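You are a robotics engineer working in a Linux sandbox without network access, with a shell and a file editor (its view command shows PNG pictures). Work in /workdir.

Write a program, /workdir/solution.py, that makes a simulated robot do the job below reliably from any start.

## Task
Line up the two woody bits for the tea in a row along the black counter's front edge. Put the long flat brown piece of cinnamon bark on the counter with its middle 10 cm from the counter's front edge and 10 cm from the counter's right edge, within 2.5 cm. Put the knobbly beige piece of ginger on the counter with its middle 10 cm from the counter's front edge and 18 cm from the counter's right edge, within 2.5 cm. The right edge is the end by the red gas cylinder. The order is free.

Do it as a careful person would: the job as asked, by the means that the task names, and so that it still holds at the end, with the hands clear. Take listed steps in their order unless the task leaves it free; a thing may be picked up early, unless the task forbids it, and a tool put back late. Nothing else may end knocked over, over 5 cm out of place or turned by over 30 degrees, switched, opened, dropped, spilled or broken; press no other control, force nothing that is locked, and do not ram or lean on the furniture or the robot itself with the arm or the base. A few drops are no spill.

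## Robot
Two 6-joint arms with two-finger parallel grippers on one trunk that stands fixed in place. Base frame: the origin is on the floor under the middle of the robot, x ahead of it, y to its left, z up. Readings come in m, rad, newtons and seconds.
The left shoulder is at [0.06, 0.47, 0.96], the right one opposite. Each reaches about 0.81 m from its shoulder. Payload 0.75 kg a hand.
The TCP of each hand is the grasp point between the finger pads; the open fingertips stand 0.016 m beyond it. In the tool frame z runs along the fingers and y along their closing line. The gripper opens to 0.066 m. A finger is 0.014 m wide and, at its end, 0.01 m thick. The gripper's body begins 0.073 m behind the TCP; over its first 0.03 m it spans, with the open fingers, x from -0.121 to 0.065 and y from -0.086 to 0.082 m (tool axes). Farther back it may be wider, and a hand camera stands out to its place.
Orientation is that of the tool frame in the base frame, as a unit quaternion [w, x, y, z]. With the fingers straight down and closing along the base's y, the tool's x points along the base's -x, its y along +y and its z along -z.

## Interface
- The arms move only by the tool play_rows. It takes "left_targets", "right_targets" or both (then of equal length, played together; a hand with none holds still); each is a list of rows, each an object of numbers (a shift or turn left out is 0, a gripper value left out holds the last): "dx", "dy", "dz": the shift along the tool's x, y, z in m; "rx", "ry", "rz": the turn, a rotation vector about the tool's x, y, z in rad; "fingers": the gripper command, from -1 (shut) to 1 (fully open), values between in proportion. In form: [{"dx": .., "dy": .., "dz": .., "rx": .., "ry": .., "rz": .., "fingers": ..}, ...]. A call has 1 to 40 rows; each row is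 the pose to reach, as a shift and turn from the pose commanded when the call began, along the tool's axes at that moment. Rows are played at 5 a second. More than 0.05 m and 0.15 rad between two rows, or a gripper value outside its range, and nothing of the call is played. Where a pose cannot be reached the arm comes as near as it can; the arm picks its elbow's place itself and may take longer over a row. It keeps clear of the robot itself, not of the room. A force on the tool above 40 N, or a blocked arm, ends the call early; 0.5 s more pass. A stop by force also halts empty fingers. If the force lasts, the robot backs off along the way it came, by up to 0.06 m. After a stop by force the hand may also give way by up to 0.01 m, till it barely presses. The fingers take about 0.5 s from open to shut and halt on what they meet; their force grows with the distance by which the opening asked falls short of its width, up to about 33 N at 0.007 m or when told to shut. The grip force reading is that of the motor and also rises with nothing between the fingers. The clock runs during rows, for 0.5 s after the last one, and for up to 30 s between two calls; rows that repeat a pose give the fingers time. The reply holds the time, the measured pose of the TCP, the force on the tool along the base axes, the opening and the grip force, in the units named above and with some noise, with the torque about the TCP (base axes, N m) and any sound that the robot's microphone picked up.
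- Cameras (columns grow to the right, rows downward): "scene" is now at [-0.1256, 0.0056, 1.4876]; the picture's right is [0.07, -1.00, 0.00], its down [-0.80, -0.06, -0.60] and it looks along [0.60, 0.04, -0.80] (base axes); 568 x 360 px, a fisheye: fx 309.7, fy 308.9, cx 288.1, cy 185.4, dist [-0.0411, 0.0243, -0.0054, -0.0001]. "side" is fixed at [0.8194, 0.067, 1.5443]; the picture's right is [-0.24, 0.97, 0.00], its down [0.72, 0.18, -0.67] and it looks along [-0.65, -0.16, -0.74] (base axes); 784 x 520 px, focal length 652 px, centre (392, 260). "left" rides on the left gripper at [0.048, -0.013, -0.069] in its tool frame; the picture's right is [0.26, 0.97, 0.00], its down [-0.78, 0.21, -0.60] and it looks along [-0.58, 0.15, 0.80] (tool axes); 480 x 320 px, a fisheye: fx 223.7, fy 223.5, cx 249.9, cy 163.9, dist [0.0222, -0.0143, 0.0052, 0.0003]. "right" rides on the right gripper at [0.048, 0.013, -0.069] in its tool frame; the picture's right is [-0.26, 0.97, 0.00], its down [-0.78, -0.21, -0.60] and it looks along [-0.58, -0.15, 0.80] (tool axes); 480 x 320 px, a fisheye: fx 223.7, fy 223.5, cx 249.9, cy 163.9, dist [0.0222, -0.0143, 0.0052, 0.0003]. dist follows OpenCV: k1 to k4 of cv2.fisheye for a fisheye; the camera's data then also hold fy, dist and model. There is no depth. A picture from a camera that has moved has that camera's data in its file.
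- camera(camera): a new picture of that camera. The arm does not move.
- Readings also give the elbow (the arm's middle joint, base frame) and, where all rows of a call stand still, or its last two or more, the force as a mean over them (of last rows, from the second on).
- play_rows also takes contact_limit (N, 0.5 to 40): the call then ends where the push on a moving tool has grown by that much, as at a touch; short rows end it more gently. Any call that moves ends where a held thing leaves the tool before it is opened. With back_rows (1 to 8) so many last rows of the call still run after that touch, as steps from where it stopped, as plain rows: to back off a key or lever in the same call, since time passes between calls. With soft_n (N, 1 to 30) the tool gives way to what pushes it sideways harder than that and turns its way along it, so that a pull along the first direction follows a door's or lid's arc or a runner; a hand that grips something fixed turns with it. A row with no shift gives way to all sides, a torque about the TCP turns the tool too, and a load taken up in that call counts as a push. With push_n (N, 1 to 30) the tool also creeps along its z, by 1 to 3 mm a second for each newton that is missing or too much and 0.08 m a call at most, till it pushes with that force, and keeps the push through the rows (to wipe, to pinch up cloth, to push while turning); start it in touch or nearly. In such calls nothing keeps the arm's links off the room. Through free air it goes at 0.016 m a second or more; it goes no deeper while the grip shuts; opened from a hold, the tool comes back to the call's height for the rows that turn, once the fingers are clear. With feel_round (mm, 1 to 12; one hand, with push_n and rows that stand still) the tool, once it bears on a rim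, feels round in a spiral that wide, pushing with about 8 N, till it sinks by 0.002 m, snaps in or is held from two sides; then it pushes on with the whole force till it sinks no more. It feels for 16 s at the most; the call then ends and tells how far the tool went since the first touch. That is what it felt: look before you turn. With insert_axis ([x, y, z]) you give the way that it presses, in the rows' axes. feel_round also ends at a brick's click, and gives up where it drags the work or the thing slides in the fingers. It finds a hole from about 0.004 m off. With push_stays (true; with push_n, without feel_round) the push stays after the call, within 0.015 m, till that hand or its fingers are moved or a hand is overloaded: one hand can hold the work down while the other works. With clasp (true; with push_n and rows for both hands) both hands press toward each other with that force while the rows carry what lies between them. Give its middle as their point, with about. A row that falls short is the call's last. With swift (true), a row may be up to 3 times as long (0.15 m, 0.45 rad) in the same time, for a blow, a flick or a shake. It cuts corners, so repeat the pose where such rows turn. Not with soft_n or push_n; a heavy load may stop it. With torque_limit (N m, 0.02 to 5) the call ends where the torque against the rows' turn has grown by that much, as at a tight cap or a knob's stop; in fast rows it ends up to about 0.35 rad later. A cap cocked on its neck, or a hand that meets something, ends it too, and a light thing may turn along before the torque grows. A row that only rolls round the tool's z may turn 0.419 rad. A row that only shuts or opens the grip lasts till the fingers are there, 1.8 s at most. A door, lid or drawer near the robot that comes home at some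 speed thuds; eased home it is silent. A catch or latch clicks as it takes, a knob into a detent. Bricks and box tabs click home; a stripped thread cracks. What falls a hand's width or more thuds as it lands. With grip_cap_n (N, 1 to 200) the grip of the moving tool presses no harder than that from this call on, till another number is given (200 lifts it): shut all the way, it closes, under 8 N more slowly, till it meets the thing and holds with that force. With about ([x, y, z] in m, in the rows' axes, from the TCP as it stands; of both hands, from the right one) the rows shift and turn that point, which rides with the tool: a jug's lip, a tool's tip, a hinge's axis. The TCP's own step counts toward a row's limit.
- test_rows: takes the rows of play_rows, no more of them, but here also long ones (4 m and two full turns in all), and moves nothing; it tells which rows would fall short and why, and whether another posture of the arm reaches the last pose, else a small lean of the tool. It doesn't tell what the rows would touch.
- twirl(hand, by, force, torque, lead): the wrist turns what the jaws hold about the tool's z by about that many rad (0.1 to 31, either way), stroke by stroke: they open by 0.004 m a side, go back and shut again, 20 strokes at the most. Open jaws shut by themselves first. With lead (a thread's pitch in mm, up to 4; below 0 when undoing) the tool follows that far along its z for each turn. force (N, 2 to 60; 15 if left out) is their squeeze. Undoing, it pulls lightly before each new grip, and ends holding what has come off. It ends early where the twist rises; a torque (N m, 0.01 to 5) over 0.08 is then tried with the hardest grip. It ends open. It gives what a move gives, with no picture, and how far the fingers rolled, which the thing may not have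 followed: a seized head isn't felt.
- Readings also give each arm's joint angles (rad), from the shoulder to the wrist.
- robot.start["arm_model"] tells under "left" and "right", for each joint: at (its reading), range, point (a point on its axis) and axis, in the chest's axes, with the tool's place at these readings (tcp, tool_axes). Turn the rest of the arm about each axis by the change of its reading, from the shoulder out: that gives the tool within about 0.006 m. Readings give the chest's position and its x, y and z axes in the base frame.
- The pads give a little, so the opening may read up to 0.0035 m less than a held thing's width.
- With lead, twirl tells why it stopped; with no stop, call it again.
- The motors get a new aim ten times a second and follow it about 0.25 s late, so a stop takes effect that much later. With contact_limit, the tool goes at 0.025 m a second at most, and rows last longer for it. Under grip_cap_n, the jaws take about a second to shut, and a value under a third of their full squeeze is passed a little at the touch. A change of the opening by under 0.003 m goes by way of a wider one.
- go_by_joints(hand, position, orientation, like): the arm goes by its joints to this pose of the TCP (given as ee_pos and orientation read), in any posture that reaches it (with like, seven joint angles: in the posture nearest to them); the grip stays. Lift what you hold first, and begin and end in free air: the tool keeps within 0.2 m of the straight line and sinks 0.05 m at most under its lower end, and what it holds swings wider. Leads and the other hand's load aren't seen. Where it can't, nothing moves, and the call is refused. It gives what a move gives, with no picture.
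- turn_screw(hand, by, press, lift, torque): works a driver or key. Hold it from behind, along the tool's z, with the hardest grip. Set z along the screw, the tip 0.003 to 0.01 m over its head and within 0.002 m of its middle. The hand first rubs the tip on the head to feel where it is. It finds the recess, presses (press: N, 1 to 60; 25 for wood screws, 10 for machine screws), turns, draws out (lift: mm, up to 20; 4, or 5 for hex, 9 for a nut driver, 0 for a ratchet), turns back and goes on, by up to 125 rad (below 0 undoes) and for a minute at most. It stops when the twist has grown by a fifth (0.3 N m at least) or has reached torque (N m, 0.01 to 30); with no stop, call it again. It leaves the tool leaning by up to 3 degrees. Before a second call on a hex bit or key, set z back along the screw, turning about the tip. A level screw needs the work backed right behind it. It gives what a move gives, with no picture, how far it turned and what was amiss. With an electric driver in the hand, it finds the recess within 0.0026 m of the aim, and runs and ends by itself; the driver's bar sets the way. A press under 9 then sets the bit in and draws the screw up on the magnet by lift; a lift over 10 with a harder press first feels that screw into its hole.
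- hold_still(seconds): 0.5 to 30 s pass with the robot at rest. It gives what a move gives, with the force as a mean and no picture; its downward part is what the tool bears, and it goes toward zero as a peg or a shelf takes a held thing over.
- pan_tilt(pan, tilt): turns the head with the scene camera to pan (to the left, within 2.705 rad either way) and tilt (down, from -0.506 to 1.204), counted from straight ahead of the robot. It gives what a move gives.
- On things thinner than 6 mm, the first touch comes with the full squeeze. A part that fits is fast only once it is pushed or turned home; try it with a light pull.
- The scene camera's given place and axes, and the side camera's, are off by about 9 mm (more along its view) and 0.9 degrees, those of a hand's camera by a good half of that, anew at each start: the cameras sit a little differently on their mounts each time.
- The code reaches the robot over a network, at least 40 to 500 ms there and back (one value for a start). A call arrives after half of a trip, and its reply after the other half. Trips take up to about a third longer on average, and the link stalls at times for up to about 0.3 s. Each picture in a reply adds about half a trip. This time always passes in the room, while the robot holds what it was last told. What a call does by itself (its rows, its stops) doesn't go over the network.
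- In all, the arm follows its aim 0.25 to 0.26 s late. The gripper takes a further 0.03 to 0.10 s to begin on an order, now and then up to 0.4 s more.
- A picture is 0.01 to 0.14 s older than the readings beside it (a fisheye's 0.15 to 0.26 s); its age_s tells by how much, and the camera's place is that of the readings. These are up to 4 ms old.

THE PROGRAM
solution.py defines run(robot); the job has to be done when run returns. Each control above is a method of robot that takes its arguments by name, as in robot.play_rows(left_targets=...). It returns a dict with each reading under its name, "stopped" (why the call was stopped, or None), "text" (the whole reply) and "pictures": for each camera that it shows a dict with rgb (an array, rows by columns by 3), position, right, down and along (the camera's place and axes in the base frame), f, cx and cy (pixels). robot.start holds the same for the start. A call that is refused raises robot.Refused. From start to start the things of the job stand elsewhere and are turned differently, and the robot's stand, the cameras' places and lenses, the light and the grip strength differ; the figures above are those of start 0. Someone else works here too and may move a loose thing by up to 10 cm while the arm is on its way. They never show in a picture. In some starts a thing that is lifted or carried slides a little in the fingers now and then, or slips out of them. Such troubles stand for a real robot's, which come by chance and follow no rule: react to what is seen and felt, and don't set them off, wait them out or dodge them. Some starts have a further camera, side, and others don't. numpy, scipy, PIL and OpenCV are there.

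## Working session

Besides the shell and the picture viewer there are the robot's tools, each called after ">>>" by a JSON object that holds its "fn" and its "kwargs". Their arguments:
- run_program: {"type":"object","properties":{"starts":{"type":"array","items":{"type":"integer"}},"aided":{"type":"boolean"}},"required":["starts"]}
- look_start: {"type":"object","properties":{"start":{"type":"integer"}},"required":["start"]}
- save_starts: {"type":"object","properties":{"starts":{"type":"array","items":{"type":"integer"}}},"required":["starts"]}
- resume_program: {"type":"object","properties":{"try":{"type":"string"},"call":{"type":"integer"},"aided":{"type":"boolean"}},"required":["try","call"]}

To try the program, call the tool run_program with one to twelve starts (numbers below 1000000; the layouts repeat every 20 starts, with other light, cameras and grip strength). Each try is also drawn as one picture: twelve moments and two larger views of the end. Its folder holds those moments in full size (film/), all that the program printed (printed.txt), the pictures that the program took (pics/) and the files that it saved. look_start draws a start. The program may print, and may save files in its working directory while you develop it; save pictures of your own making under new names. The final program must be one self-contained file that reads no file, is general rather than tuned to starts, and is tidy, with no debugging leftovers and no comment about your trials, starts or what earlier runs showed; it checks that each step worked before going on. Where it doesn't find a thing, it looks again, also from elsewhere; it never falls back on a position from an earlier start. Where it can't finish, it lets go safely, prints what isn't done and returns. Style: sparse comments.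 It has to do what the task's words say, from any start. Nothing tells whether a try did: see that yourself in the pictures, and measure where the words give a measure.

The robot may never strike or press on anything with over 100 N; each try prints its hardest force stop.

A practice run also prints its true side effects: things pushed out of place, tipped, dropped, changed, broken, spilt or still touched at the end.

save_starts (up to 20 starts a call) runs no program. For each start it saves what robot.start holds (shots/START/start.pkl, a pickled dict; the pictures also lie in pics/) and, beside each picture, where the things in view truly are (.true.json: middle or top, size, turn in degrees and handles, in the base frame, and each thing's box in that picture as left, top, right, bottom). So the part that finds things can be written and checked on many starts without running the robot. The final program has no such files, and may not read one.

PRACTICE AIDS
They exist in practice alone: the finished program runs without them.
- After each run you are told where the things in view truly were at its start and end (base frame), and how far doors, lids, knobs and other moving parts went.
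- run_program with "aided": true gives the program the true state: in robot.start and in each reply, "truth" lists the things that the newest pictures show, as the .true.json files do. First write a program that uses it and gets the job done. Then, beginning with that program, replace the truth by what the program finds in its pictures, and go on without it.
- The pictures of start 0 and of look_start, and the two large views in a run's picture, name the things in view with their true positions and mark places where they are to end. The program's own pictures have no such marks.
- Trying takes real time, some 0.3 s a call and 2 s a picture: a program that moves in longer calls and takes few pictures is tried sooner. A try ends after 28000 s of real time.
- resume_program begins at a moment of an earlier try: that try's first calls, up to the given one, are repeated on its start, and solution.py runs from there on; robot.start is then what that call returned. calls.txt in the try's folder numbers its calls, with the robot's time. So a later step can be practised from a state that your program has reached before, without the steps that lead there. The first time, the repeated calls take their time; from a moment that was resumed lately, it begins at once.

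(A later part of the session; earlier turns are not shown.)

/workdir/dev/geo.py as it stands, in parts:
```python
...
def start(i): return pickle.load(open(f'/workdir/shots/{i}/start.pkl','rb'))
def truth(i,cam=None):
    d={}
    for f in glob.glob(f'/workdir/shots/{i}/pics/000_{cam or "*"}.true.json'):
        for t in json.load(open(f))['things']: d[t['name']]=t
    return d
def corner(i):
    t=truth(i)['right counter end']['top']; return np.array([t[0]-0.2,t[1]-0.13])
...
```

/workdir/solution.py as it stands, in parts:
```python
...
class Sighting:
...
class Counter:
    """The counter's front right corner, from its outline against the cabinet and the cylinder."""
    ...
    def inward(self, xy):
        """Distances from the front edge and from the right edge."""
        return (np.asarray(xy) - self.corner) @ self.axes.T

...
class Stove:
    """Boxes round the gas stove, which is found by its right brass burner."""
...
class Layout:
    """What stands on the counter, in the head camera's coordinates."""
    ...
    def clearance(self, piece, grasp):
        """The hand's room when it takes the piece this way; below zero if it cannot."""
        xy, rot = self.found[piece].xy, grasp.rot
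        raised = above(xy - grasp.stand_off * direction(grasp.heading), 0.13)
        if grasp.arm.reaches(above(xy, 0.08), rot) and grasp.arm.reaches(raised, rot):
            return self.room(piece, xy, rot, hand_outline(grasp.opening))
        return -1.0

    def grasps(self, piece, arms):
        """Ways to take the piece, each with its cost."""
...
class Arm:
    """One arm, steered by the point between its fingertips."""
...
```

```bash
cd /workdir/dev; cat p3_plan.py p4_arm.py
```

```text
# ---------------------------------------------------------------- planning

def hand_rotation(heading, lean):
    """Fingers down, leaning out towards `heading`, and closing across it."""
    return Rotation.from_euler("ZY", [heading, -lean]) * FINGERS_DOWN


@lru_cache
def hand_outline(opening):
    """Points on the fingers, rail, camera and bracket, in tool axes from the fingertips."""
    points = []
    for back in np.linspace(0, 0.085, 10):
        half, outer = min(0.007 + 0.4 * back, 0.034), opening / 2 + min(0.01 + 0.33 * back, 0.03)
        points += product((-half, 0, half), (-outer, -opening / 2, opening / 2, outer), [-back])
    points += product(np.linspace(-0.04, 0.04, 5), np.linspace(-0.082, 0.082, 12), (-0.089, -0.11))
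    points += product((0.048, 0.065), (-0.022, 0, 0.022), (-0.075, -0.095))
    points += product((-0.07, -0.095, -0.121), (-0.025, 0, 0.025), [-0.112])
    return np.array(points)


@dataclass
class Grasp:
    arm: "Arm"
    heading: float
    lean: float
    endwise: bool
    opening: float

    @property
    def rot(self):
        return hand_rotation(self.heading, self.lean)

    @property
    def stand_off(self):
        """How far back the raised hand must stay for its camera to take in the piece."""
        return 0.025 + 0.24 * self.lean ** 2

    def resembles(self, other):
        return (self.arm is other.arm and self.endwise == other.endwise and abs(self.lean - other.lean) < 0.15
                and abs(wrap(self.heading - other.heading)) < 0.5)


@dataclass
class Transfer:
    cost: float
    detour: bool
    piece: Piece
    grasp: Grasp
    target: np.ndarray
    release: Rotation


class Layout:
    """What stands on the counter, in the head camera's coordinates."""

    STOPOVERS = ((0.08, 0.27), (0.18, 0.14), (0.19, 0.07))

    def __init__(self, counter, stove):
        self.counter, self.stove = counter, stove
        self.found = {}

    def bare(self, xy):
        """Where the counter's top is open to view."""
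        inward = self.counter.inward(xy)
        return (inward.min(-1) > 0.005) & (inward[..., 0] < 0.42) & ~self.stove.hides(inward)

    def miss(self, piece):
        return np.linalg.norm(self.counter.inward(self.found[piece].xy) - piece.goal)

    def others(self, piece):
        return {other: seen for other, seen in self.found.items() if other is not piece}

    def room(self, piece, xy, rot, outline):
        """Distance from the hand, with its tips on the counter at `xy`, to the stove and the other piece."""
        boxes = list(self.stove.boxes)
        for other, seen in self.others(piece).items():
            middle = self.counter.inward(seen.xy)
            half = np.maximum(np.abs(self.counter.axes @ direction(seen.yaw)) * other.size[0], other.size[1]) / 2
            boxes.append([*(middle - half), *(middle + half), COUNTER_Z + other.size[2]])
        boxes = np.array(boxes)[:, None]
        points = above(xy, 0) + rot.apply(outline)
        flat = self.counter.inward(points[:, :2])
        gaps = np.dstack([np.maximum(boxes[..., :2] - flat, flat - boxes[..., 2:4]), points[:, 2] - boxes[..., 4]])
        return (np.linalg.norm(np.maximum(gaps, 0), axis=-1) + np.minimum(gaps.max(-1), 0)).min()

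    def way_round(self, source, target):
        """The corner, if any, that keeps a carried piece off the stove; all as distances from the edges."""
        front, side = self.stove.boxes[0, :2] - 0.06
        if max(source[0], target[0]) < front or max(source[1], target[1]) < side:
            return []
        return [np.minimum(source, target) if (source[0] - target[0]) * (source[1] - target[1]) < 0
                else (min(source[0], target[0]), max(source[1], target[1]))]

    def clearance(self, piece, grasp):
        """The hand's room when it takes the piece this way; below zero if it cannot."""
        xy, rot = self.found[piece].xy, grasp.rot
        raised = above(xy - grasp.stand_off * direction(grasp.heading), 0.13)
        if grasp.arm.reaches(above(xy, 0.08), rot) and grasp.arm.reaches(raised, rot):
            return self.room(piece, xy, rot, hand_outline(grasp.opening))
        return -1.0

    def grasps(self, piece, arms):
        """Ways to take the piece, each with its cost."""
        seen = self.found[piece]
        length, width = piece.size[:2]
        for arm, turn, lean in product(arms, range(0, 360, 10), range(0, 36, 5)):
            endwise = abs(wrap(turn, 180)) > (75 if piece.flat else 45)
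            askew = abs(wrap(turn - 90 * endwise, 180))
            span = length if endwise else min(length, width + 0.0004 * askew)
            grasp = Grasp(arm, wrap(seen.yaw + np.radians(turn)), np.radians(lean), endwise, min(span + 0.024, 0.062))
            room = self.clearance(piece, grasp) if askew < 45 else -1.0
            if room < 0:
                continue
            if not piece.flat:
                cost = 0.03 * lean + 0.2 * max(lean - 20, 0) + 0.03 * askew + 1.5 * endwise
            elif endwise:
                cost = 1.5 + 0.08 * lean + 0.2 * max(lean - 25, 0) + 0.15 * askew
            else:    # a leaning pinch across the bark tends to roll it over
                cost = 0.15 * lean + 8 * (lean > 10) + 0.15 * askew
            cost += 800 * max(MARGIN - room, 0) + 30 * max(2.5 * MARGIN - room, 0)
            yield cost + arm.strain(above(seen.xy, 0.06), grasp.rot), grasp

    def releases(self, piece, grasp, target):
        """Rotations in which the hand can set the piece down at `target`, each with its cost."""
        outline = hand_outline(grasp.opening)
        for turn, tip in product(range(-90, 91, 15), range(0, 21, 4)):
            rot = hand_rotation(grasp.heading + np.radians(turn), grasp.lean + np.radians(tip))
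            if not grasp.arm.reaches(above(target, CARRY + 0.02), rot):
                continue
            room = self.room(piece, target, rot, outline)
            if room > 0:
                strain = grasp.arm.strain(above(target, CARRY), rot)
                yield 0.2 * tip + 0.01 * abs(turn) + 300 * max(2 * MARGIN - room, 0) + strain, rot

    def transfers(self, piece, arms, failed):
        """Ways to bring the piece to its goal or, at a higher cost, to a free place on the way."""
        targets = [(False, self.counter.point(piece.goal))]
        stopovers = self.counter.point(self.STOPOVERS)
        if np.linalg.norm(stopovers - self.found[piece].xy, axis=1).min() > 0.025:
            targets += [(True, xy) for xy in stopovers]
        ranked = sorted(((cost + 1.5 * sum(map(grasp.resembles, failed)), grasp) for cost, grasp in self.grasps(piece, arms)),
                        key=itemgetter(0))
        for detour, target in targets:
            if any(np.linalg.norm(seen.xy - target) < 0.048 for seen in self.others(piece).values()):
                continue
            for arm in arms:
                for cost, grasp in [entry for entry in ranked if entry[1].arm is arm][:4]:
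                    for more, rot in self.releases(piece, grasp, target):
                        yield Transfer(4 * detour + cost + more, detour, piece, grasp, target, rot)


# ---------------------------------------------------------------- moving

class Arm:
    """One arm, steered by the point between its fingertips."""

    def __init__(self, robot, side):
        self.robot, self.side = robot, side
        self.shoulder = np.add(robot.start["chest position"], robot.start["arm_model"][side]["point"][1])
        self.camera_shift = np.zeros(3)
        self.tilt = Rotation.identity()    # from the hand's rotation as read to the true one
        self.offset = np.zeros(2)          # from the head camera's coordinates to this arm's
        self.parked = self.holding = False
        self._read(robot.start)

    def _read(self, reply):
        self.rot = Rotation.from_quat(np.roll(reply[self.side + "_orientation"], -1))
        self.tip = np.array(reply[self.side + "_ee_pos"]) + self.rot.apply([0, 0, TIP])
        self.width = reply[self.side + "_width"]
        self.load = reply[self.side + "_wrist_force"][2]

    def _posture(self, tip, rot):
        """The wrist centre as seen from the shoulder, and the hand's twist against the arm."""
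        out = tip - rot.apply([0, 0, WRIST]) - self.shoulder
        ahead = rot.apply([-1, 0, 0])
        return out, abs(wrap(np.arctan2(ahead[1], ahead[0]) - np.arctan2(out[1], out[0])))

    def strain(self, tip, rot):
        out, twist = self._posture(tip, rot)
        return 70 * max(np.linalg.norm(out) - EASY_REACH, 0) + 0.3 * twist

    def reaches(self, tip, rot):
        out, twist = self._posture(tip, rot)
        return np.linalg.norm(out) < REACH and np.linalg.norm(out[:2]) > NEAREST and twist < 2.0

    def play(self, rows, **options):
        reply = self.robot.play_rows(**{self.side + "_targets": rows}, **options)
        self._read(reply)
        if reply["stopped"]:
            raise Trouble(reply["stopped"])

    def _rows(self, tip, rot, step):
        shift = self.rot.inv().apply(tip - self.tip)
        turn = np.zeros(3) if rot is None else (self.rot.inv() * self.tilt.inv() * rot).as_rotvec()
        count = int(min(max(np.linalg.norm(shift) / step, np.linalg.norm(turn) / 0.12) + 1, 39))
        rows = []
        for share in np.arange(1, count + 1) / count:
            swing = np.array([0, 0, TIP]) - Rotation.from_rotvec(turn * share).apply([0, 0, TIP])
            values = np.concatenate([shift * share + swing, turn * share])
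            rows.append(dict(zip(("dx", "dy", "dz", "rx", "ry", "rz"), map(float, values))))
        return rows + rows[-1:]

    def move(self, tip, rot=None, step=0.03, within=0.02):
        """Go straight to a pose, in stages where it nears the counter, and again if friction left the hand short."""
        self.parked = False
        while COUNTER_Z + 0.55 * min(self.tip[2] - COUNTER_Z, 0.12) > tip[2]:
            height = self.tip[2]
            self.play(self._rows(above(tip, 0.6 * (height - COUNTER_Z)), rot, step))
            if self.tip[2] > height - 0.001:
                break
        for _ in range(3):
            self.play(self._rows(tip, rot, step))
            if np.linalg.norm(tip - self.tip) < within:
                return
        if np.linalg.norm(tip - self.tip) > 0.025:
            raise Trouble(f"the {self.side} arm does not get to its place")

    def rise(self, height, rot=None):
        if self.tip[2] < COUNTER_Z + height:
            self.move(above(self.tip, height), rot, step=0.015, within=0.006)

    def nudge(self, shift):
        self.play(self._rows(self.tip + shift, None, 0.01))

    def touch_down(self, xy):
        """Lower the fingertips until they stall on the counter, then take the load off them."""
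        self.move(above(xy, 0.018), step=0.008)
        lag, drag = 0.0, max(self.load, 4)
        log = [(self.tip[2], self.load)]
        for _ in range(40):
            height = self.tip[2]
            if height < COUNTER_Z - 0.02:
                break
            self.nudge(np.append((xy - self.tip[:2]) * (0.0 if lag else 0.4), -STEP))
            log.append((self.tip[2], self.load))
            sunk = height - self.tip[2]
            if sunk > 0.5 * STEP:
                lag, drag = 0.0, self.load
                continue
            lag += STEP - sunk
            if lag > 1.4 * STEP and self.load > max(drag, 4) + 6:
                self.nudge(UP * (lag + STEP))
                log.append((self.tip[2], self.load))
                note('touch', ' '.join(f'{(z-COUNTER_Z)*1e3:.1f}/{f:.0f}' for z, f in log), (self.tip[:2] - xy) * 1e3)
                return
        note('touch', ' '.join(f'{(z-COUNTER_Z)*1e3:.1f}/{f:.0f}' for z, f in log))
        raise Trouble(f"the {self.side} hand does not find the counter")

    def fingers(self, opening, **options):
        self.play([{"fingers": float(np.clip(2 * opening / JAWS - 1, -1, 1))}] * 3, **options)

    def look(self):
        view = View(self.robot.camera(camera=self.side)["pictures"][self.side])
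        view.origin = self.tip + self.tilt.apply(view.origin + self.rot.apply(self.camera_shift) - self.tip)
        view.axes = self.tilt.apply(view.axes)
        return view

    def sight(self, piece, near, radius, floor=COUNTER_Z, bare=None):
        """The piece as the hand's camera sees it, and the camera's place."""
        for _ in range(2):
            view = self.look()
            span = radius + 0.045
            plan = Plan(view, near - span, near + span, floor + piece.seen_at, 0.0007)
            spots = warm_spots(plan, bare(plan.xy) if bare else plan.seen)
            seen = best_match(piece, [spot for spot in spots if np.linalg.norm(spot.xy - near) < radius])
            if seen:
                return seen, view.origin
        raise Trouble(f"the {self.side} hand does not see the {piece.name}")

    def locate(self, piece, near, radius, over, heights, rot, bare=None):
        """Sight the piece from two heights, which also tells how the hand is truly tilted."""
        looks = []
        for height in heights:
            self.move(above(over, height), rot, step=0.02)
            seen, origin = self.sight(piece, near, radius, bare=bare)
            looks.append((self.tip, origin, seen.xy))
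            near, radius, over, bare = seen.xy, 0.02, self.tip[:2], None
        turn, seen.xy = fit_tilt(looks, COUNTER_Z + piece.seen_at)
        note('tilt', np.degrees(turn.as_rotvec()[:2]), seen, self.tip)
        if (turn * self.tilt).magnitude() > 0.3:
            raise Trouble(f"the {piece.name} has moved")
        self.tilt = turn * self.tilt
        return seen, turn.as_rotvec()[:2]

    def grip(self, piece):
        self.fingers(0, grip_cap_n=GRIP_N)
        self.holding = True
        self.check_hold(piece)

    def check_hold(self, piece):
        self.holding = self.width > 0.4 * piece.size[1]
        if not self.holding:
            raise Trouble(f"the {piece.name} is not in the fingers")

    def let_go(self):
        self.holding = False
        for _ in range(2):
            self.fingers(self.width + 0.008)
        self.rise(0.05)

    def park(self):
        """Out of the head camera's view, with the fingers towards the back wall."""
        if self.parked:
            return
        if self.tip[2] < COUNTER_Z + 0.13:
            inward = self.shoulder[:2] - self.tip[:2]
            self.rise(0.05)
            self.move(above(self.tip[:2] + 0.05 * inward, 0.14))
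        self.move(np.array([0.49, 0.72 * self.shoulder[1], 1.09]), hand_rotation(0, np.radians(55)), step=0.04)
        self.parked = True

    def calibrate(self):
        """Place the hand's camera by where it sees the shut fingertips."""
        self.fingers(0)
        view = self.look()
        edge = self.tip + self.rot.apply([0.007, 0, 0])
        guess = view.project(edge)
        outward = view.project(edge + self.rot.apply([0, 0, 0.005])) - guess
        apex = finger_apex(view, guess, outward / np.linalg.norm(outward))
        if apex is not None:
            line = edge - view.origin
            self.camera_shift = self.rot.inv().apply(line - view.ray(apex) * np.linalg.norm(line))
```

```bash
cd /workdir/dev; cat p5_job.py p9_dev.py; cat summ.py; cat show.py; cat x1.py; ls /workdir /workdir/runs 2>/dev/null
```

```text
# ---------------------------------------------------------------- the job

class Job:
    HEAD_POSES = ((0.05, 0.92), (-0.25, 1.05), (0.35, 0.85))
    VANTAGES = ((0.14, 0.14), (0.30, 0.13), (0.12, 0.38), (0.12, 0.58))
    ROUNDS = 16

    def __init__(self, robot):
        self.robot = robot
        self.arms = (Arm(robot, "right"), Arm(robot, "left"))
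        self.layout = None
        self.failed = {piece: [] for piece in PIECES}
        self.landings = dict.fromkeys(PIECES, 0)

    def overlook(self, pan, tilt):
        self.robot.pan_tilt(pan=pan, tilt=tilt)
        self.robot.hold_still(seconds=0.5)
        view = View(self.robot.camera(camera="scene")["pictures"]["scene"])
        counter = Counter(view)
        layout = Layout(counter, Stove(view, counter))
        for piece in PIECES:
            plan = Plan(view, counter.corner - 0.05, counter.corner + (0.48, 0.7), COUNTER_Z + piece.seen_at, 0.0015)
            seen = best_match(piece, warm_spots(plan, layout.bare(plan.xy)))
            if seen:
                layout.found[piece] = seen
        return layout

    def hunt(self, piece):
        """Look for the piece from nearer by, with the hands' cameras."""
        for vantage in self.VANTAGES:
            xy = self.layout.counter.point(vantage)
            arm = min(self.arms, key=lambda arm: abs(arm.shoulder[1] - xy[1]))
            arm.fingers(JAWS)
            try:
                seen = arm.locate(piece, xy, 0.16, xy - (0.07, 0), (0.21, 0.15), hand_rotation(0, 0.2),
                                  self.layout.bare)[0]
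            except Trouble:
                continue
            finally:
                arm.park()
            seen.xy = seen.xy - arm.offset
            self.layout.found[piece] = seen
            return

    def survey(self):
        """Find the counter, the stove and the pieces, with both hands out of the way."""
        self.layout = None
        for arm in self.arms:
            arm.park()
        for pose in self.HEAD_POSES:
            try:
                layout = self.overlook(*pose)
            except Trouble as trouble:
                print(trouble)
                continue
            if self.layout is None or len(layout.found) > len(self.layout.found):
                self.layout = layout
            if len(layout.found) == len(PIECES):
                return
        if self.layout is None:
            raise Trouble("the counter was not found")
        for piece in PIECES:
            if piece not in self.layout.found:
                self.hunt(piece)

    def square_up(self, piece, planned, seen):
        """The planned grasp, turned to the piece as the hand's camera sees it."""
        arm, expected = planned.arm, self.layout.found[piece]
        shift = seen.xy - expected.xy - arm.offset
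        turned = wrap(seen.yaw - expected.yaw, np.pi)
        if np.linalg.norm(shift) > 0.042 or (piece.flat and abs(turned) > 0.35):
            arm.offset = arm.offset + 0.25 * shift
            raise Trouble(f"the {piece.name} has moved")
        grasp = replace(planned, heading=planned.heading + np.clip(turned, -0.6, 0.6))
        return grasp if piece.flat or self.layout.clearance(piece, grasp) > MARGIN else planned

    def line_up(self, piece, planned):
        """Bring the level hand just over the piece; gives the piece's place and the grasp."""
        arm = planned.arm
        xy = self.layout.found[piece].xy + arm.offset
        over = xy - planned.stand_off * direction(planned.heading)
        arm.fingers(max(planned.opening, 0.045))
        arm.move(above(over, 0.15), planned.rot)
        seen = arm.locate(piece, xy, 0.065, over, (0.13, 0.085), planned.rot)[0]
        grasp = self.square_up(piece, planned, seen)
        for _ in range(3):
            over = seen.xy - 0.08 * grasp.lean ** 2 * direction(grasp.heading)
            seen, tilt = arm.locate(piece, seen.xy, 0.025, over, (0.075, 0.035), grasp.rot)
            if piece.flat:
                grasp = self.square_up(piece, planned, seen)
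            if abs(tilt @ direction(grasp.heading)) < 0.045 and np.linalg.norm(tilt) < 0.09:
                break
        else:
            raise Trouble(f"the {arm.side} hand does not come level")
        arm.fingers(grasp.opening)
        arm.move(above(seen.xy, piece.size[2] + 0.017), grasp.rot, step=0.01)
        return arm.sight(piece, seen.xy, 0.015)[0].xy, grasp

    def pick(self, piece, planned):
        """Take the piece; gives how far ahead of the fingertips its middle is held."""
        arm = planned.arm
        xy, grasp = self.line_up(piece, planned)
        ahead, aside = direction(grasp.heading), direction(grasp.heading + np.pi / 2)
        lead = (0.01 if piece.flat else 0.007) * grasp.lean    # a leaning pad meets the counter with its rear corner
        slack = 0.007 if piece.flat and not grasp.endwise else 0.004
        for _ in range(3):
            arm.touch_down(xy + lead * ahead)
            with suppress(Trouble):
                xy = arm.sight(piece, xy, 0.02, floor=arm.tip[2] - 0.007 * grasp.lean)[0].xy
            off = xy - arm.tip[:2]
            note('down', arm.tip, off @ ahead + lead, off @ aside)
            if abs(off @ ahead + lead) < slack and abs(off @ aside) < 0.005:
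                break
            arm.rise(piece.size[2] + 0.017)
        else:
            raise Trouble(f"the fingers do not come down round the {piece.name}")
        arm.offset = xy - self.layout.found[piece].xy
        arm.grip(piece)
        note('shut', arm.tip, arm.width, arm.offset)
        arm.nudge(0.008 * UP)
        arm.rise(CARRY)
        arm.check_hold(piece)
        return off @ ahead

    def put(self, transfer):
        piece, arm, counter = transfer.piece, transfer.grasp.arm, self.layout.counter
        source = counter.inward(self.layout.found[piece].xy)
        note('grasp', piece.name, arm.side, np.degrees([transfer.grasp.heading, transfer.grasp.lean]), 'end' if transfer.grasp.endwise else 'wide', 'cost', transfer.cost, 'room', self.layout.room(piece, self.layout.found[piece].xy, hand_rotation(transfer.grasp.heading, transfer.grasp.lean), hand_outline(transfer.grasp.opening)), 'to', counter.inward(transfer.target), np.degrees((transfer.release * FINGERS_DOWN.inv()).as_euler('ZYX')[:2]))
        held_ahead = self.pick(piece, transfer.grasp)
        ahead = transfer.release.apply([-1, 0, 0])[:2]
        spot = transfer.target + arm.offset - held_ahead * ahead / np.linalg.norm(ahead)
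        for corner in self.layout.way_round(source, counter.inward(transfer.target)):
            arm.move(above(counter.point(corner) + arm.offset, CARRY), step=0.015)
        arm.move(above(spot, CARRY), transfer.release, step=0.015, within=0.008)
        arm.check_hold(piece)
        arm.touch_down(spot)
        arm.check_hold(piece)
        note('placed', arm.tip, spot, arm.width)
        arm.let_go()

    def withdraw(self):
        """Set down what is held, open the fingers and take the hands away."""
        for arm in self.arms:
            if arm.parked:
                continue
            if arm.holding and arm.width > 0.003:
                with suppress(Trouble):
                    arm.touch_down(arm.tip[:2])
            with suppress(Trouble):
                arm.let_go()
            with suppress(Trouble):
                arm.park()

    def astray(self):
        """The pieces that were found, but not near enough to their goals."""
        return [piece for piece in self.layout.found
                if self.layout.miss(piece) > (AIM if self.landings[piece] < 3 else ENOUGH)]

    def choose(self):
        """The first piece that can go straight to its goal, or else any that can be moved."""
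        best = [min(self.layout.transfers(piece, self.arms, self.failed[piece]), key=attrgetter("cost"), default=None)
                for piece in self.astray()]
        return min(filter(None, best), key=attrgetter("detour"), default=None)

    def work(self):
        for arm in self.arms:
            arm.park()
            arm.calibrate()
        self.survey()
        for _ in range(self.ROUNDS):
            transfer = self.choose()
            if transfer is None:
                return
            try:
                self.put(transfer)
                self.landings[transfer.piece] += 1
            except Trouble as trouble:
                print(f"{trouble}; looking again")
                note('TROUBLE', trouble)
                self.failed[transfer.piece].append(transfer.grasp)
                self.withdraw()
            self.survey()

    def report(self):
        for piece in PIECES:
            if self.layout is None or piece not in self.layout.found:
                print(f"Not done: the {piece.name} was not found.")
            elif self.layout.miss(piece) > TOLERANCE:
                print(f"Not done: the {piece.name} lies {100 * self.layout.miss(piece):.1f} cm from its place.")
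            else:
                print(f"The {piece.name} lies {100 * self.layout.miss(piece):.1f} cm from its place.")


np.set_printoptions(precision=4, suppress=True, linewidth=200)
NOTES = open('notes.txt', 'w')
def note(*a):
    a = [f"[{x.xy} yaw {np.degrees(x.yaw):.0f} {x.length*1e3:.0f}x{x.width*1e3:.0f} h{x.hue:.2f} s{x.strength:.0f}]" if isinstance(x, Sighting) else (round(float(x), 4) if isinstance(x, float) else x) for x in a]
    print(*a, file=NOTES, flush=True)
class Spy:
    def __init__(self, robot):
        self.r = robot; self.start = robot.start; self.Refused = robot.Refused; self.f = open('trace.txt', 'w'); self.n = 0; self.job = None
        self.truth = {t['name']: t for t in robot.start.get('truth', [])}
    def __getattr__(self, name):
        def call(**kw):
            r = getattr(self.r, name)(**kw); self.n += 1
            side = 'left' if 'left_targets' in kw else 'right' if 'right_targets' in kw else None
            for t in r.get('truth', []):
                old = self.truth.get(t['name'])
                if old and 'centre' in t and np.linalg.norm(np.subtract(t['centre'], old['centre'])) > 0.005 and not (self.job and any(a.holding for a in self.job.arms) and not r.get('stopped')):
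                    note('  MOVED', self.n, t['name'][:8], old['centre'], old.get('yaw'), '->', t['centre'], t.get('yaw'), t.get('tilt'))
                self.truth[t['name']] = t
            if side:
                if r['stopped']: note('  STOP', self.n, r['stopped'][:90], r[side + '_wrist_force'])
                print(self.n, side, len(kw[side + '_targets']), {k: round(v, 4) for k, v in kw[side + '_targets'][-1].items() if abs(v) > 1e-4}, {k: v for k, v in kw.items() if 'targets' not in k}, '->', r[side + '_ee_pos'], r[side + '_wrist_force'], r[side + '_width'], r[side + '_gripper_force'], r['stopped'], file=self.f, flush=True)
            else:
                print(self.n, name, kw, [(t['name'][:4], t['centre'], t['yaw'], t['tilt']) for t in r.get('truth', []) if 'piece' in t['name']], file=self.f, flush=True)
            return r
        return call
class DevJob(Job):
    def survey(self):
        super().survey()
        L = self.layout; T = self.robot.truth; out = []
        for p, s in L.found.items():
            t = [v for k, v in T.items() if k.startswith(p.name)]
            inw = L.counter.inward(s.xy)
            err = (inw - (np.array(t[0]['centre'][:2]) - np.array(T['right counter end']['top'][:2]) + (0.2, 0.13))) * 1e3 if t and 'right counter end' in T else np.zeros(2)
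            out.append(f"{p.name} {inw[0]:.4f} {inw[1]:.4f} yaw {np.degrees(s.yaw):.0f} s{s.strength:.0f} err {err[0]:.1f} {err[1]:.1f} ;")
        note('survey', self.robot.n, L.counter.corner, L.stove.burner, *out)
STRESS = 0
def run(robot):
    job = DevJob(Spy(robot))
    job.robot.job = job
    job.work()
    job.report()
    rng = np.random.default_rng(int(abs(robot.start['left_wrist_force'][0]) * 1000 + abs(robot.start['right_ee_pos'][0]) * 1e5))
    for k in range(STRESS):
        for piece in PIECES:
            L = job.layout
            if piece not in L.found: continue
            for _ in range(50):
                inw = rng.uniform((0.05, 0.04), (0.32, 0.42))
                target = L.counter.point(inw)
                if not L.bare(target + 0.04) or any(np.linalg.norm(s.xy - target) < 0.04 for s in L.others(piece).values()): continue
                gs = sorted(L.grasps(piece, job.arms), key=itemgetter(0))[:3]
                opts = [(c + m + rng.uniform(0, 2), g, r) for c, g in gs for m, r in L.releases(piece, g, target) if L.room(piece, target, r, hand_outline(g.opening)) > 0.008]
                if opts: break
            else: continue
            c, g, r = min(opts, key=itemgetter(0))
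            note('SCATTER')
            try: job.put(Transfer(c, True, piece, g, target, r))
            except Trouble as t:
                note('TROUBLE', t); job.withdraw()
            job.survey()
        job.failed = {p: [] for p in PIECES}; job.landings = dict.fromkeys(PIECES, 0)
        note('AGAIN')
        import io, contextlib
        with contextlib.redirect_stdout(NOTES):
            job.work(); job.report()
import sys,glob,re,numpy as np
errs={'cinnamon':[],'ginger':[]}; verbose='-v' in sys.argv
tot={}
for d in sorted(x for p in sys.argv[1:] if p[0]!='-' for x in glob.glob(f'/workdir/runs/{p}_start*')):
    try: L=open(d+'/notes.txt').read().split('\n')
    except: continue
    out=[];cur=None;maxf=0;e={'cinnamon':[],'ginger':[]}
    for l in L:
        w=l.split()
        if not w: continue
        if w[0]=='survey':
            for m in re.finditer(r'(cinnamon|ginger) (\S+) (\S+) yaw (\S+) s(\S+) err (\S+) (\S+)',l):
                if abs(float(m[2])-.1)<.03 and abs(float(m[3])-(.1 if m[1][0]=='c' else .18))<.03: e[m[1]].append((float(m[6]),float(m[7])))
            if l.count(';')<2: out.append('\n   MISSING '+l+'\n  ')
        elif w[0]=='grasp':
            m=re.match(r'grasp (\w)\w+ (\w)\w+ \[\s*(\S+)\s+(\S+)\s*\] (\w+) cost (\S+)',l)
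            cur=[m[1],m[5],float(m[4]),0]; out.append(f'{m[1]}{m[2].upper()}{m[5][0]}{float(m[4]):.0f}')
        elif w[0]=='down': cur[3]+=1; out[-1]+=("'" if cur[3]>1 else '')
        elif w[0]=='touch': maxf=max(maxf,max(float(x.split('/')[1]) for x in w if '/' in x))
        elif w[0]=='shut': out[-1]+='(%.0f)'%(1e3*float(re.search(r'\] (\S+) \[',l)[1]))
        elif w[0]=='placed': tot.setdefault((cur[0],cur[1],cur[2]>12),[0,0])[0]+=1
        elif w[0]=='TROUBLE': out.append('\n   '+l[:110]+'\n  '); tot.setdefault((cur[0],cur[1],cur[2]>12),[0,0])[1]+=1
        elif w[0] in('MOVED','STOP'): out.append('\n   '+l.strip()[:150]+'\n  ')
        elif w[0]=='AGAIN': out.append('>')
        elif w[0]=='Not': out.append('\n   '+l+'\n  ')
        elif w[0]=='The': out.append(w[3])
    for k in e:
        if e[k]: errs[k].append(np.mean(e[k],0))
    print(d.split('/')[-1],f'F{maxf:.0f}',re.sub(r'\n\s*\n','\n',' '.join(out)))
for k,v in errs.items():
    if v: print(k,'goal err mean',np.round(np.mean(v,0),1),'sd',np.round(np.std(v,0),1),'max',np.round(np.abs(v).max(0),1),len(v))
print(tot)
import sys,glob,os
from geo import *
d=sys.argv[1]; pat=sys.argv[2]; cols=int(sys.argv[3]); sc=float(sys.argv[4]) if len(sys.argv)>4 else 1
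fs=sorted(f for q in pat.split(',') for f in glob.glob(f'/workdir/runs/{d}/pics/{q}.png'))
ims=[]
for f in fs:
    im=gam(cv2.imread(f)[:,:,::-1],0.7); im=cv2.resize(im,None,fx=sc,fy=sc,interpolation=cv2.INTER_AREA if sc<1 else cv2.INTER_CUBIC)
    cv2.putText(im,f.split('/')[-3][4:]+' '+os.path.basename(f)[:-4],(5,15),0,0.5,(0,255,0),1); ims.append(im)
H=max(i.shape[0] for i in ims);W=max(i.shape[1] for i in ims)
ims=[np.pad(i,((0,H-i.shape[0]),(0,W-i.shape[1]),(0,0))) for i in ims]
save('show',grid(ims,cols))

MODE = ['cap8']
def grip(self, piece):
    m = MODE[0]
    if m.startswith('cap'):
        self.fingers(0, grip_cap_n=float(m[3:]))
        for _ in range(4):
            if self.width < piece.size[0] + 0.002 and (self.width < 0.010 or not piece.flat): break
            self.play([{'dz': -0.001, 'fingers': -1}] * 3)
    else:
        self.fingers(0.014, grip_cap_n=8); self.fingers(float(m[3:]) / 1000)
    self.holding = True
Arm.grip = grip
def run(robot):
    job = DevJob(Spy(robot)); job.robot.job = job
    job.work()
    T = job.robot.truth
    def state(p):
        t = [v for k, v in T.items() if k.startswith(p.name)][0]; return np.array(t['centre']), t['yaw'], t['tilt']
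    trials = [(CINNAMON, 20, m, 0.01) for m in ('cap8', 'cap3', 'cap1.5', 'pos7')] + [(GINGER, 28, 'cap8', l) for l in (0.004, 0.012, 0.02)]
    for rep in range(2):
        for piece, lean, mode, lead in trials:
            L = job.layout
            if piece not in L.found or L.miss(piece) > 0.04:
                MODE[0] = 'cap8'; LEAD[0] = 0.01; job.work(); L = job.layout
            gs = [(c, g) for c, g in L.grasps(piece, job.arms[:1]) if not g.endwise and abs(g.lean - np.radians(lean)) < 0.04]
            if not gs: note('NOGRASP'); continue
            g = min(gs, key=itemgetter(0))[1]
            MODE[0] = mode; LEAD[0] = lead
            a = state(piece); res = 'ok'
            try:
                job.pick(piece, g)
                g.arm.look()
                if state(piece)[0][2] < 0.865: res = 'notheld'
            except Trouble as t: res = str(t)[-28:]
            b = state(piece)
            d = (b[0] - a[0])[:2] @ direction(g.heading)
            note('TRIAL', piece.name[0], mode, lead, f'askew {wrap(np.degrees(g.heading) - a[1], 180):.0f}', res, f'w {g.arm.width*1e3:.1f} fwd {d*1e3:.0f} tilt {a[2]}>{b[2]}')
            job.withdraw(); job.survey()
/workdir:
dev
out
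pics
runs
shots
solution.py
start0

/workdir/runs:
002_start9
003_start9
004_start17
005_start2
008_start2
008_start3
008_start8
009_start1
009_start13
009_start24
009_start30
009_start31
009_start7
010_start1
010_start3
010_start9
011_start13
011_start14
011_start17
011_start7
012_start0
012_start2
012_start4
012_start5
012_start6
012_start8
013_start10
013_start11
013_start20
014_start12
014_start15
014_start16
014_start18
014_start19
014_start22
014_start26
014_start27
014_start30
014_start33
014_start41
014_start47
```

```bash
cd /workdir/dev; python summ.py 014; cat /workdir/runs/014_start41/notes.txt | cut -c1-220 | head -70; ls /workdir/shots | tr '\n' ' '
```

```text
014_start12 F19 cRe20'(41) gRw5 
   MOVED 105 ginger p [0.424, -0.111, 0.857] 176.0 -> [0.421, -0.115, 0.857] 168.0 2
  (20)
014_start15 F19 cLe10 
   MOVED 37 cinnamon [0.297, 0.183, 0.852] -70.0 -> [0.296, 0.188, 0.852] -72.0 1
  (41) gLw20(20)
014_start16 F18 cLe15(41) gRw10(20)
014_start18 F18 cLe10(41) gRw15'(20)
014_start19 F18 cRw0(7) gRw0(20)
014_start22 F20 cLe10(41) gLw20(20)
014_start26 F22 cLw0(7) gRw20'(17) 
   STOP 109 stopped in row 1 (right hand): the held thing left the tool; the commanded pose is now the [10.4, 14.6, 3.5]
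   TROUBLE stopped in row 1 (right hand): the held thing left the tool; the commanded pose is now the measured on
   gRw30'(20)
014_start27 F19 cLe25' 
   MOVED 54 cinnamon [0.386, 0.191, 0.852] -70.0 -> [0.404, 0.196, 0.852] -50.0 0
   TROUBLE the cinnamon is not in the fingers
   cLw30 
   TROUBLE the cinnamon has moved
   cLw30 
   TROUBLE the cinnamon has moved
   cLw30 
   TROUBLE the cinnamon has moved
   cLw25' 
   TROUBLE the cinnamon is not in the fingers
   cLw20' 
   TROUBLE the cinnamon is not in the fingers
   cLw20'(6) gRw15(25)
014_start30 F14 cLe20(41) gRw10(21)
014_start33 F14 cLe25(41) gRw10(20)
014_start41 F20 cLe20 
   MOVED 37 cinnamon [0.339, 0.185, 0.852] -70.0 -> [0.338, 0.191, 0.852] -69.0 1
  (41) 
   MOVED 39 cinnamon [0.336, 0.193, 0.852] -69.0 -> [0.377, 0.194, 0.852] 62.0 180
   STOP 39 stopped in row 4 (left hand): the held thing left the tool; the commanded pose is now the  [-0.6, 1.5, 6.6]
   TROUBLE stopped in row 4 (left hand): the held thing left the tool; the commanded pose is now the measured one
   gRe20'(26)
014_start47 F16 cLe25 
   TROUBLE the cinnamon has moved
   cLe15'(41) gLw20 
   TROUBLE the left hand does not see the ginger
   gLw15(21)
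cinnamon goal err mean [2.2 2.2] sd [2.  1.4] max [5.8 5.2] 11
ginger goal err mean [1.3 1.5] sd [1.6 2. ] max [3.7 5.9] 12
{('c', 'end', True): [5, 3], ('g', 'wide', False): [5, 0], ('c', 'end', False): [3, 0], ('g', 'wide', True): [6, 2], ('c', 'wide', False): [2, 0], ('c', 'wide', True): [1, 5], ('g', 'end', True): [1, 0]}
survey 9 [ 0.1783 -0.1525] [0.3539 0.4277] cinnamon 0.1362 0.3354 yaw 111 s17 err -2.8 0.4 ; ginger 0.2085 0.1720 yaw 144 s26 err -2.5 1.0 ;
grasp cinnamon left [11.1872 20.    ] end cost 6.0327 room 0.014 to [0.1 0.1] [-18.8128 -20.    ]
tilt [-2.1641  1.2969] [[0.3367 0.1874] yaw 106 40x9 h0.41 s39] [0.2625 0.1668 0.9338]
tilt [ 0.8772 -0.7443] [[0.3415 0.1919] yaw 108 39x8 h0.39 s44] [0.3259 0.1877 0.8846]
touch 17.9/6 15.8/5 13.9/6 10.8/4 10.6/7 8.3/7 6.1/6 3.8/7 2.6/8 2.6/12 2.5/17 2.5/6 [0.5756 0.2862]
down [0.346  0.1933 0.8525] -0.0009 -0.0
  MOVED 37 cinnamon [0.339, 0.185, 0.852] -70.0 -> [0.338, 0.191, 0.852] -69.0 1
shut [0.3453 0.1961 0.8524] 0.0411 [0.0271 0.0098]
  MOVED 39 cinnamon [0.336, 0.193, 0.852] -69.0 -> [0.377, 0.194, 0.852] 62.0 180
  STOP 39 stopped in row 4 (left hand): the held thing left the tool; the commanded pose is now the  [-0.6, 1.5, 6.6]
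TROUBLE stopped in row 4 (left hand): the held thing left the tool; the commanded pose is now the measured one
touch 18.9/6 17.1/7 14.5/6 12.9/7 10.7/7 8.5/6 7.3/7 4.9/8 3.2/7 2.1/10 2.0/15 1.9/20 2.0/8 [-0.0057 -0.1192]
survey 61 [ 0.1783 -0.1525] [0.3539 0.4278] cinnamon 0.1732 0.3427 yaw 64 s15 err -3.8 -1.3 ; ginger 0.2087 0.1720 yaw 145 s25 err -2.3 1.0 ;
grasp ginger right [55.0095 20.    ] end cost 2.1759 room 0.0429 to [0.1  0.18] [ 55.0095 -20.    ]
tilt [-0.4399 -7.0689] [[0.4279 0.0267] yaw 99 24x17 h0.62 s44] [ 0.3548 -0.022   0.9341]
tilt [-0.7205  3.0585] [[0.4135 0.0266] yaw 117 24x19 h0.62 s49] [0.4212 0.0178 0.884 ]
touch 21.4/-0 21.6/2 21.9/1 22.0/3 20.0/5 17.8/4 14.8/4 12.3/3 12.3/4 12.1/6 10.6/6 8.9/6 8.4/6 6.6/5 6.2/12 6.3/12 6.3/1 [0.0501 0.9852]
down [0.4142 0.0291 0.8563] -0.0045 -0.0003
touch 15.8/0 13.8/-0 14.2/1 13.7/1 12.9/2 11.4/2 11.3/2 9.7/3 8.5/2 8.3/3 8.1/3 6.9/4 6.1/9 6.0/10 6.1/3 [-0.0969  1.7447]
down [0.4117 0.0269 0.8561] -0.001 -0.0009
shut [0.4119 0.0247 0.8561] 0.0257 [0.0235 0.0041]
touch 21.2/6 18.9/6 16.3/6 13.3/6 12.0/7 9.4/6 7.8/6 7.1/7 7.0/8 7.2/10 6.7/10 6.4/13 6.4/3 [1.5162 0.7702]
placed [0.3053 0.0352 0.8564] [0.3038 0.0345] 0.0256
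survey 143 [ 0.1783 -0.153 ] [0.3539 0.4288] cinnamon 0.1732 0.3430 yaw 63 s16 err -3.8 -1.0 ; ginger 0.1021 0.1819 yaw 119 s32 err -0.9 -0.1 ;
0 1 10 11 12 13 14 15 16 17 18 19 2 20 21 22 23 24 25 26 27 28 29 3 30 31 32 33 34 35 36 37 38 39 4 40 41 42 43 44 45 46 47 48 49 5 50 51 52 53 54 55 56 57 58 59 6 7 8 9 
```

View /workdir/start0/pics/000_scene.png

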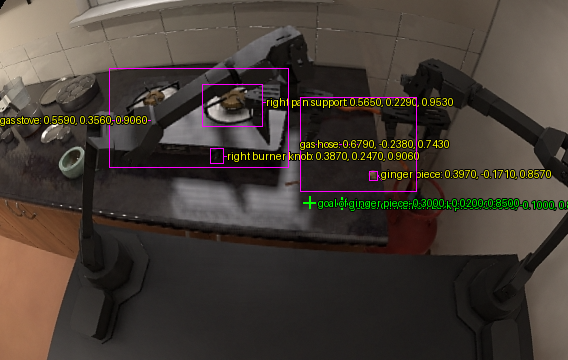

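```bash
cd /workdir/dev; cat geo.py | head -80; ls ../shots/0 ../shots/0/pics; cat ../shots/0/pics/000_scene.true.json | head -c 1800
```

```text
import pickle,json,glob,numpy as np,cv2
from scipy.spatial.transform import Rotation as Rot
def axes(p): return np.array([p['right'],p['down'],p['along']],float)
def project(p,P):
    c=(np.asarray(P,float)-np.asarray(p['position']))@axes(p).T
    if p.get('model')!='fisheye':
        return np.stack([p['cx']+p['f']*c[...,0]/c[...,2],p['cy']+p['f']*c[...,1]/c[...,2]],-1)
    r=np.hypot(c[...,0],c[...,1])+1e-12; t=np.arctan2(r,c[...,2]); k=p['dist']
    d=t*(1+k[0]*t**2+k[1]*t**4+k[2]*t**6+k[3]*t**8)/r
    return np.stack([p['cx']+p['f']*d*c[...,0],p['cy']+p['fy']*d*c[...,1]],-1)
def rays(p,uv):
    uv=np.asarray(uv,float); x=(uv[...,0]-p['cx'])/p['f']; y=(uv[...,1]-p['cy'])/p.get('fy',p['f'])
    if p.get('model')!='fisheye':
        c=np.stack([x,y,np.ones_like(x)],-1); c/=np.linalg.norm(c,axis=-1,keepdims=True); return c@axes(p)
    d=np.hypot(x,y)+1e-12; t=d.copy(); k=p['dist']
    for _ in range(8): t=d/(1+k[0]*t**2+k[1]*t**4+k[2]*t**6+k[3]*t**8)
    return np.stack([np.sin(t)*x/d,np.sin(t)*y/d,np.cos(t)],-1)@axes(p)
def onplane(p,uv,z):
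    r=rays(p,uv); o=np.asarray(p['position']); return o+r*((z-o[2])/r[...,2])[...,None]
def rect(p,x0,x1,y0,y1,z,res):
    X,Y=np.meshgrid(np.arange(x1,x0,-res),np.arange(y1,y0,-res),indexing='ij')
    uv=project(p,np.stack([X,Y,np.full_like(X,z)],-1)).astype(np.float32)
    return cv2.remap(p['rgb'],uv[...,0],uv[...,1],cv2.INTER_CUBIC)
def start(i): return pickle.load(open(f'/workdir/shots/{i}/start.pkl','rb'))
def truth(i,cam=None):
    d={}
    for f in glob.glob(f'/workdir/shots/{i}/pics/000_{cam or "*"}.true.json'):
        for t in json.load(open(f))['things']: d[t['name']]=t
    return d
def corner(i):
    t=truth(i)['right counter end']['top']; return np.array([t[0]-0.2,t[1]-0.13])
def loadpic(f):
    p=json.load(open(f[:-4]+'.json')); p['rgb']=cv2.imread(f)[:,:,::-1].copy(); return p
def grid(ims,cols):
    ims=list(ims)
    while len(ims)%cols: ims.append(ims[0]*0)
    return np.vstack([np.hstack(ims[k:k+cols]) for k in range(0,len(ims),cols)])
def save(n,im): cv2.imwrite(f'/workdir/out/{n}.png',im[:,:,::-1])
def gam(im,g=0.6): return (255*(im/255.)**g).astype(np.uint8)
../shots/0:
pics
start.pkl

../shots/0/pics:
000_left.json
000_left.png
000_left.true.json
000_right.json
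000_right.png
000_right.true.json
000_scene.json
000_scene.png
000_scene.true.json
000_side.json
000_side.png
000_side.true.json
{"time_s": 0.0, "things": [{"name": "cinnamon bark piece", "centre": [0.353, 0.04, 0.852], "size": [0.042, 0.009, 0.003], "yaw": -70.0, "tilt": 0, "foot_top_z": [0.85, 0.853]}, {"name": "right counter end", "top": [0.4, -0.07, 0.85], "size": [0.22, 0.32], "yaw": -90.0}, {"name": "ginger piece", "centre": [0.397, -0.171, 0.857], "size": [0.027, 0.021, 0.014], "yaw": 3.0, "tilt": 0, "foot_top_z": [0.85, 0.864], "box": [369, 171, 377, 180]}, {"name": "right burner knob", "centre": [0.387, 0.247, 0.906], "handles": [[0.377, 0.247, 0.906]], "moves": "turns", "axis": [-1.0, 0.03, 0.0], "pivot": [0.397, 0.246, 0.906], "now": 0.0, "shut_open": [0.0, 165.0], "box": [210, 148, 223, 163]}, {"name": "right pan support", "centre": [0.565, 0.229, 0.953], "size": [0.19, 0.19, 0.04], "yaw": -92.0, "tilt": 0, "foot_top_z": [0.933, 0.973], "box": [202, 84, 262, 126]}, {"name": "gas hose", "centre": [0.679, -0.238, 0.743], "corners": [[0.655, 0.053, 0.905], [0.655, 0.053, 0.905], [0.585, -0.42, 0.56], [0.712, -0.388, 0.566]], "top_z": 0.906, "box": [300, 97, 416, 191]}, {"name": "gas stove", "centre": [0.559, 0.356, 0.906], "size": [0.598, 0.33, 0.112], "yaw": -92.0, "tilt": 0, "foot_top_z": [0.85, 0.962], "box": [109, 68, 288, 167]}]}
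```

```bash
cd /workdir/dev; cat > b1.py <<'EOF'
import sys; sys.path.insert(0,'/workdir')
from geo import *
import solution as S
from types import SimpleNamespace as NS
def lay(i):
    T=truth(i); c=corner(i)
    C=S.Counter.__new__(S.Counter); C.corner=c; C.axes=np.eye(2)
    St=S.Stove.__new__(S.Stove); St.burner=np.array(T['right pan support']['centre'][:2])-c if 'right pan support' in T else np.array([.365,.429]); St.boxes=St.PARTS+np.append(np.tile(St.burner,2),0)
    L=S.Layout(C,St)
    for p,n in ((S.CINNAMON,'cinnamon bark piece'),(S.GINGER,'ginger piece')):
        for k in (i,i+20,i+40):
            t=truth(k).get(n)
            if t: L.found[p]=S.Sighting(np.array(t['centre'][:2])-corner(k)+c,np.radians(t['yaw']),0,0,0,0); break
    R=NS(start=start(i)); return L,(S.Arm(R,'right'),S.Arm(R,'left'))
if __name__=='__main__':
  for i in range(20):
    L,arms=lay(i); s=f'{i:2d} corner {L.counter.corner} '
    for p in S.PIECES:
        if p not in L.found: s+=' ?'; continue
        f=L.found[p]; s+=f'| {p.name[0]} {np.round(L.counter.inward(f.xy),3)} {np.degrees(f.yaw):.0f} '
        gs=[(c,g) for c,g in L.grasps(p,arms) if not g.endwise]
        for mx in (10.1,15.1,36):
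            o=[x for x in gs if np.degrees(x[1].lean)<mx]
            if o:
                c,g=min(o,key=lambda x:x[0]); s+=f'[{g.arm.side[0]} h{np.degrees(g.heading):.0f} l{np.degrees(g.lean):.0f} c{c:.1f} r{1e3*L.clearance(p,g):.0f}]'
                if mx<11 and c<3: break
            else: s+='[-]'
    print(s)
EOF
python b1.py
```

```text
 0 corner [ 0.2 -0.2] | c [0.153 0.24 ] -70 [r h70 l10 c16.4 r5][r h70 l10 c16.4 r5][r h90 l25 c15.5 r13]| g [0.197 0.029] 3 [r h3 l0 c0.2 r141]
 1 corner [ 0.2  -0.15] | c [0.139 0.335] -70 [-][l h-30 l15 c25.7 r1][l h-30 l15 c25.7 r1]| g [0.211 0.171] 129 [l h-71 l5 c3.8 r12][l h-71 l5 c3.8 r12][r h89 l20 c3.4 r53]
 2 corner [ 0.2  -0.15] | c [0.054 0.39 ] -70 [l h-90 l0 c3.2 r40][l h-90 l0 c3.2 r40][l h-90 l0 c3.2 r40]| g [0.183 0.205] 25 [l h45 l10 c2.6 r15]
 3 corner [ 0.2 -0.2] | c [0.072 0.22 ] -70 [l h-70 l0 c0.0 r37]| g [0.161 0.161] -2 [r h-2 l5 c0.8 r17]
 4 corner [ 0.2  -0.15] | c [0.133 0.227] -70 [l h-110 l0 c10.5 r8][l h-110 l0 c10.5 r8][l h-110 l0 c10.5 r8]| g [0.169 0.046] -69 [r h111 l0 c0.3 r99]
 5 corner [ 0.2  -0.15] | c [0.081 0.325] -70 [l h-70 l0 c0.6 r12]| g [0.175 0.187] 75 [l h45 l0 c2.9 r17]
 6 corner [ 0.2  -0.15] | c [0.071 0.42 ] -70 [l h-110 l0 c6.7 r18][l h-110 l0 c6.7 r18][l h-110 l0 c6.7 r18]| g [0.182 0.197] 75 [l h55 l0 c2.5 r12]
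 7 corner [ 0.25 -0.15] | c [0.136 0.341] -70 [-][l h-30 l15 c25.7 r1][l h-40 l20 c24.1 r2]| g [0.159 0.145] -11 [l h-21 l10 c3.3 r33][l h-31 l15 c2.3 r29][l h-31 l20 c1.4 r29]
 8 corner [ 0.2 -0.2] | c [0.063 0.214] -70 [l h-70 l0 c0.0 r47]| g [0.177 0.094] 90 [r h90 l0 c0.2 r47]
 9 corner [ 0.2  -0.15] | c [0.091 0.319] -70 [l h-90 l0 c4.6 r11][l h-90 l0 c4.6 r11][l h-90 l0 c4.6 r11]| g [0.222 0.058] -71 [r h109 l5 c0.5 r92]
10 corner [ 0.25 -0.15] | c [0.126 0.253] -70 [-][l h-30 l15 c23.8 r4][l h-40 l30 c17.6 r13]| g [0.192 0.018] -88 [r h92 l0 c0.3 r120]
11 corner [ 0.2  -0.15] | c [0.094 0.361] -70 [l h-40 l5 c5.8 r13][l h-40 l5 c5.8 r13][l h-40 l5 c5.8 r13]| g [0.149 0.066] -173 [r h7 l0 c0.2 r107]
12 corner [ 0.2 -0.2] | c [0.108 0.232] -70 [r h80 l10 c6.8 r16][r h80 l10 c6.8 r16][r h80 l10 c6.8 r16]| g [0.224 0.089] 176 [r h-4 l0 c0.3 r85]
13 corner [ 0.25 -0.2 ] | c [0.132 0.377] -70 [-][l h-40 l15 c24.2 r1][l h-30 l20 c23.1 r5]| g [0.161 0.142] 151 [r h-9 l10 c1.4 r37]
14 corner [ 0.2 -0.2] | c [0.095 0.176] -70 [r h110 l0 c0.3 r31]| g [0.165 0.056] 157 [r h-23 l0 c0.4 r86]
15 corner [ 0.2  -0.15] | c [0.097 0.333] -70 [l h-40 l10 c6.5 r16][l h-40 l10 c6.5 r16][l h-40 l10 c6.5 r16]| g [0.225 0.129] -65 [r h85 l10 c3.2 r46][r h75 l15 c2.2 r59][r h85 l20 c1.7 r74]
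16 corner [ 0.2  -0.15] | c [0.121 0.233] -70 [l h-110 l0 c11.6 r6][l h-110 l0 c11.6 r6][l h-110 l0 c11.6 r6]| g [0.175 0.08 ] 178 [r h-2 l0 c0.3 r97]
17 corner [ 0.2  -0.15] | c [0.085 0.412] -70 [l h-80 l0 c2.8 r11]| g [0.196 0.223] -68 [-][-][r h72 l30 c4.8 r25]
18 corner [ 0.2  -0.15] | c [0.106 0.27 ] -70 [l h-30 l10 c8.1 r16][l h-30 l10 c8.1 r16][l h-30 l10 c8.1 r16]| g [0.193 0.082] 25 [r h25 l5 c0.3 r89]
19 corner [ 0.2 -0.2] | c [0.092 0.184] -70 [r h110 l0 c0.2 r30]| g [0.186 0.043] -40 [r h-40 l0 c0.4 r108]
```

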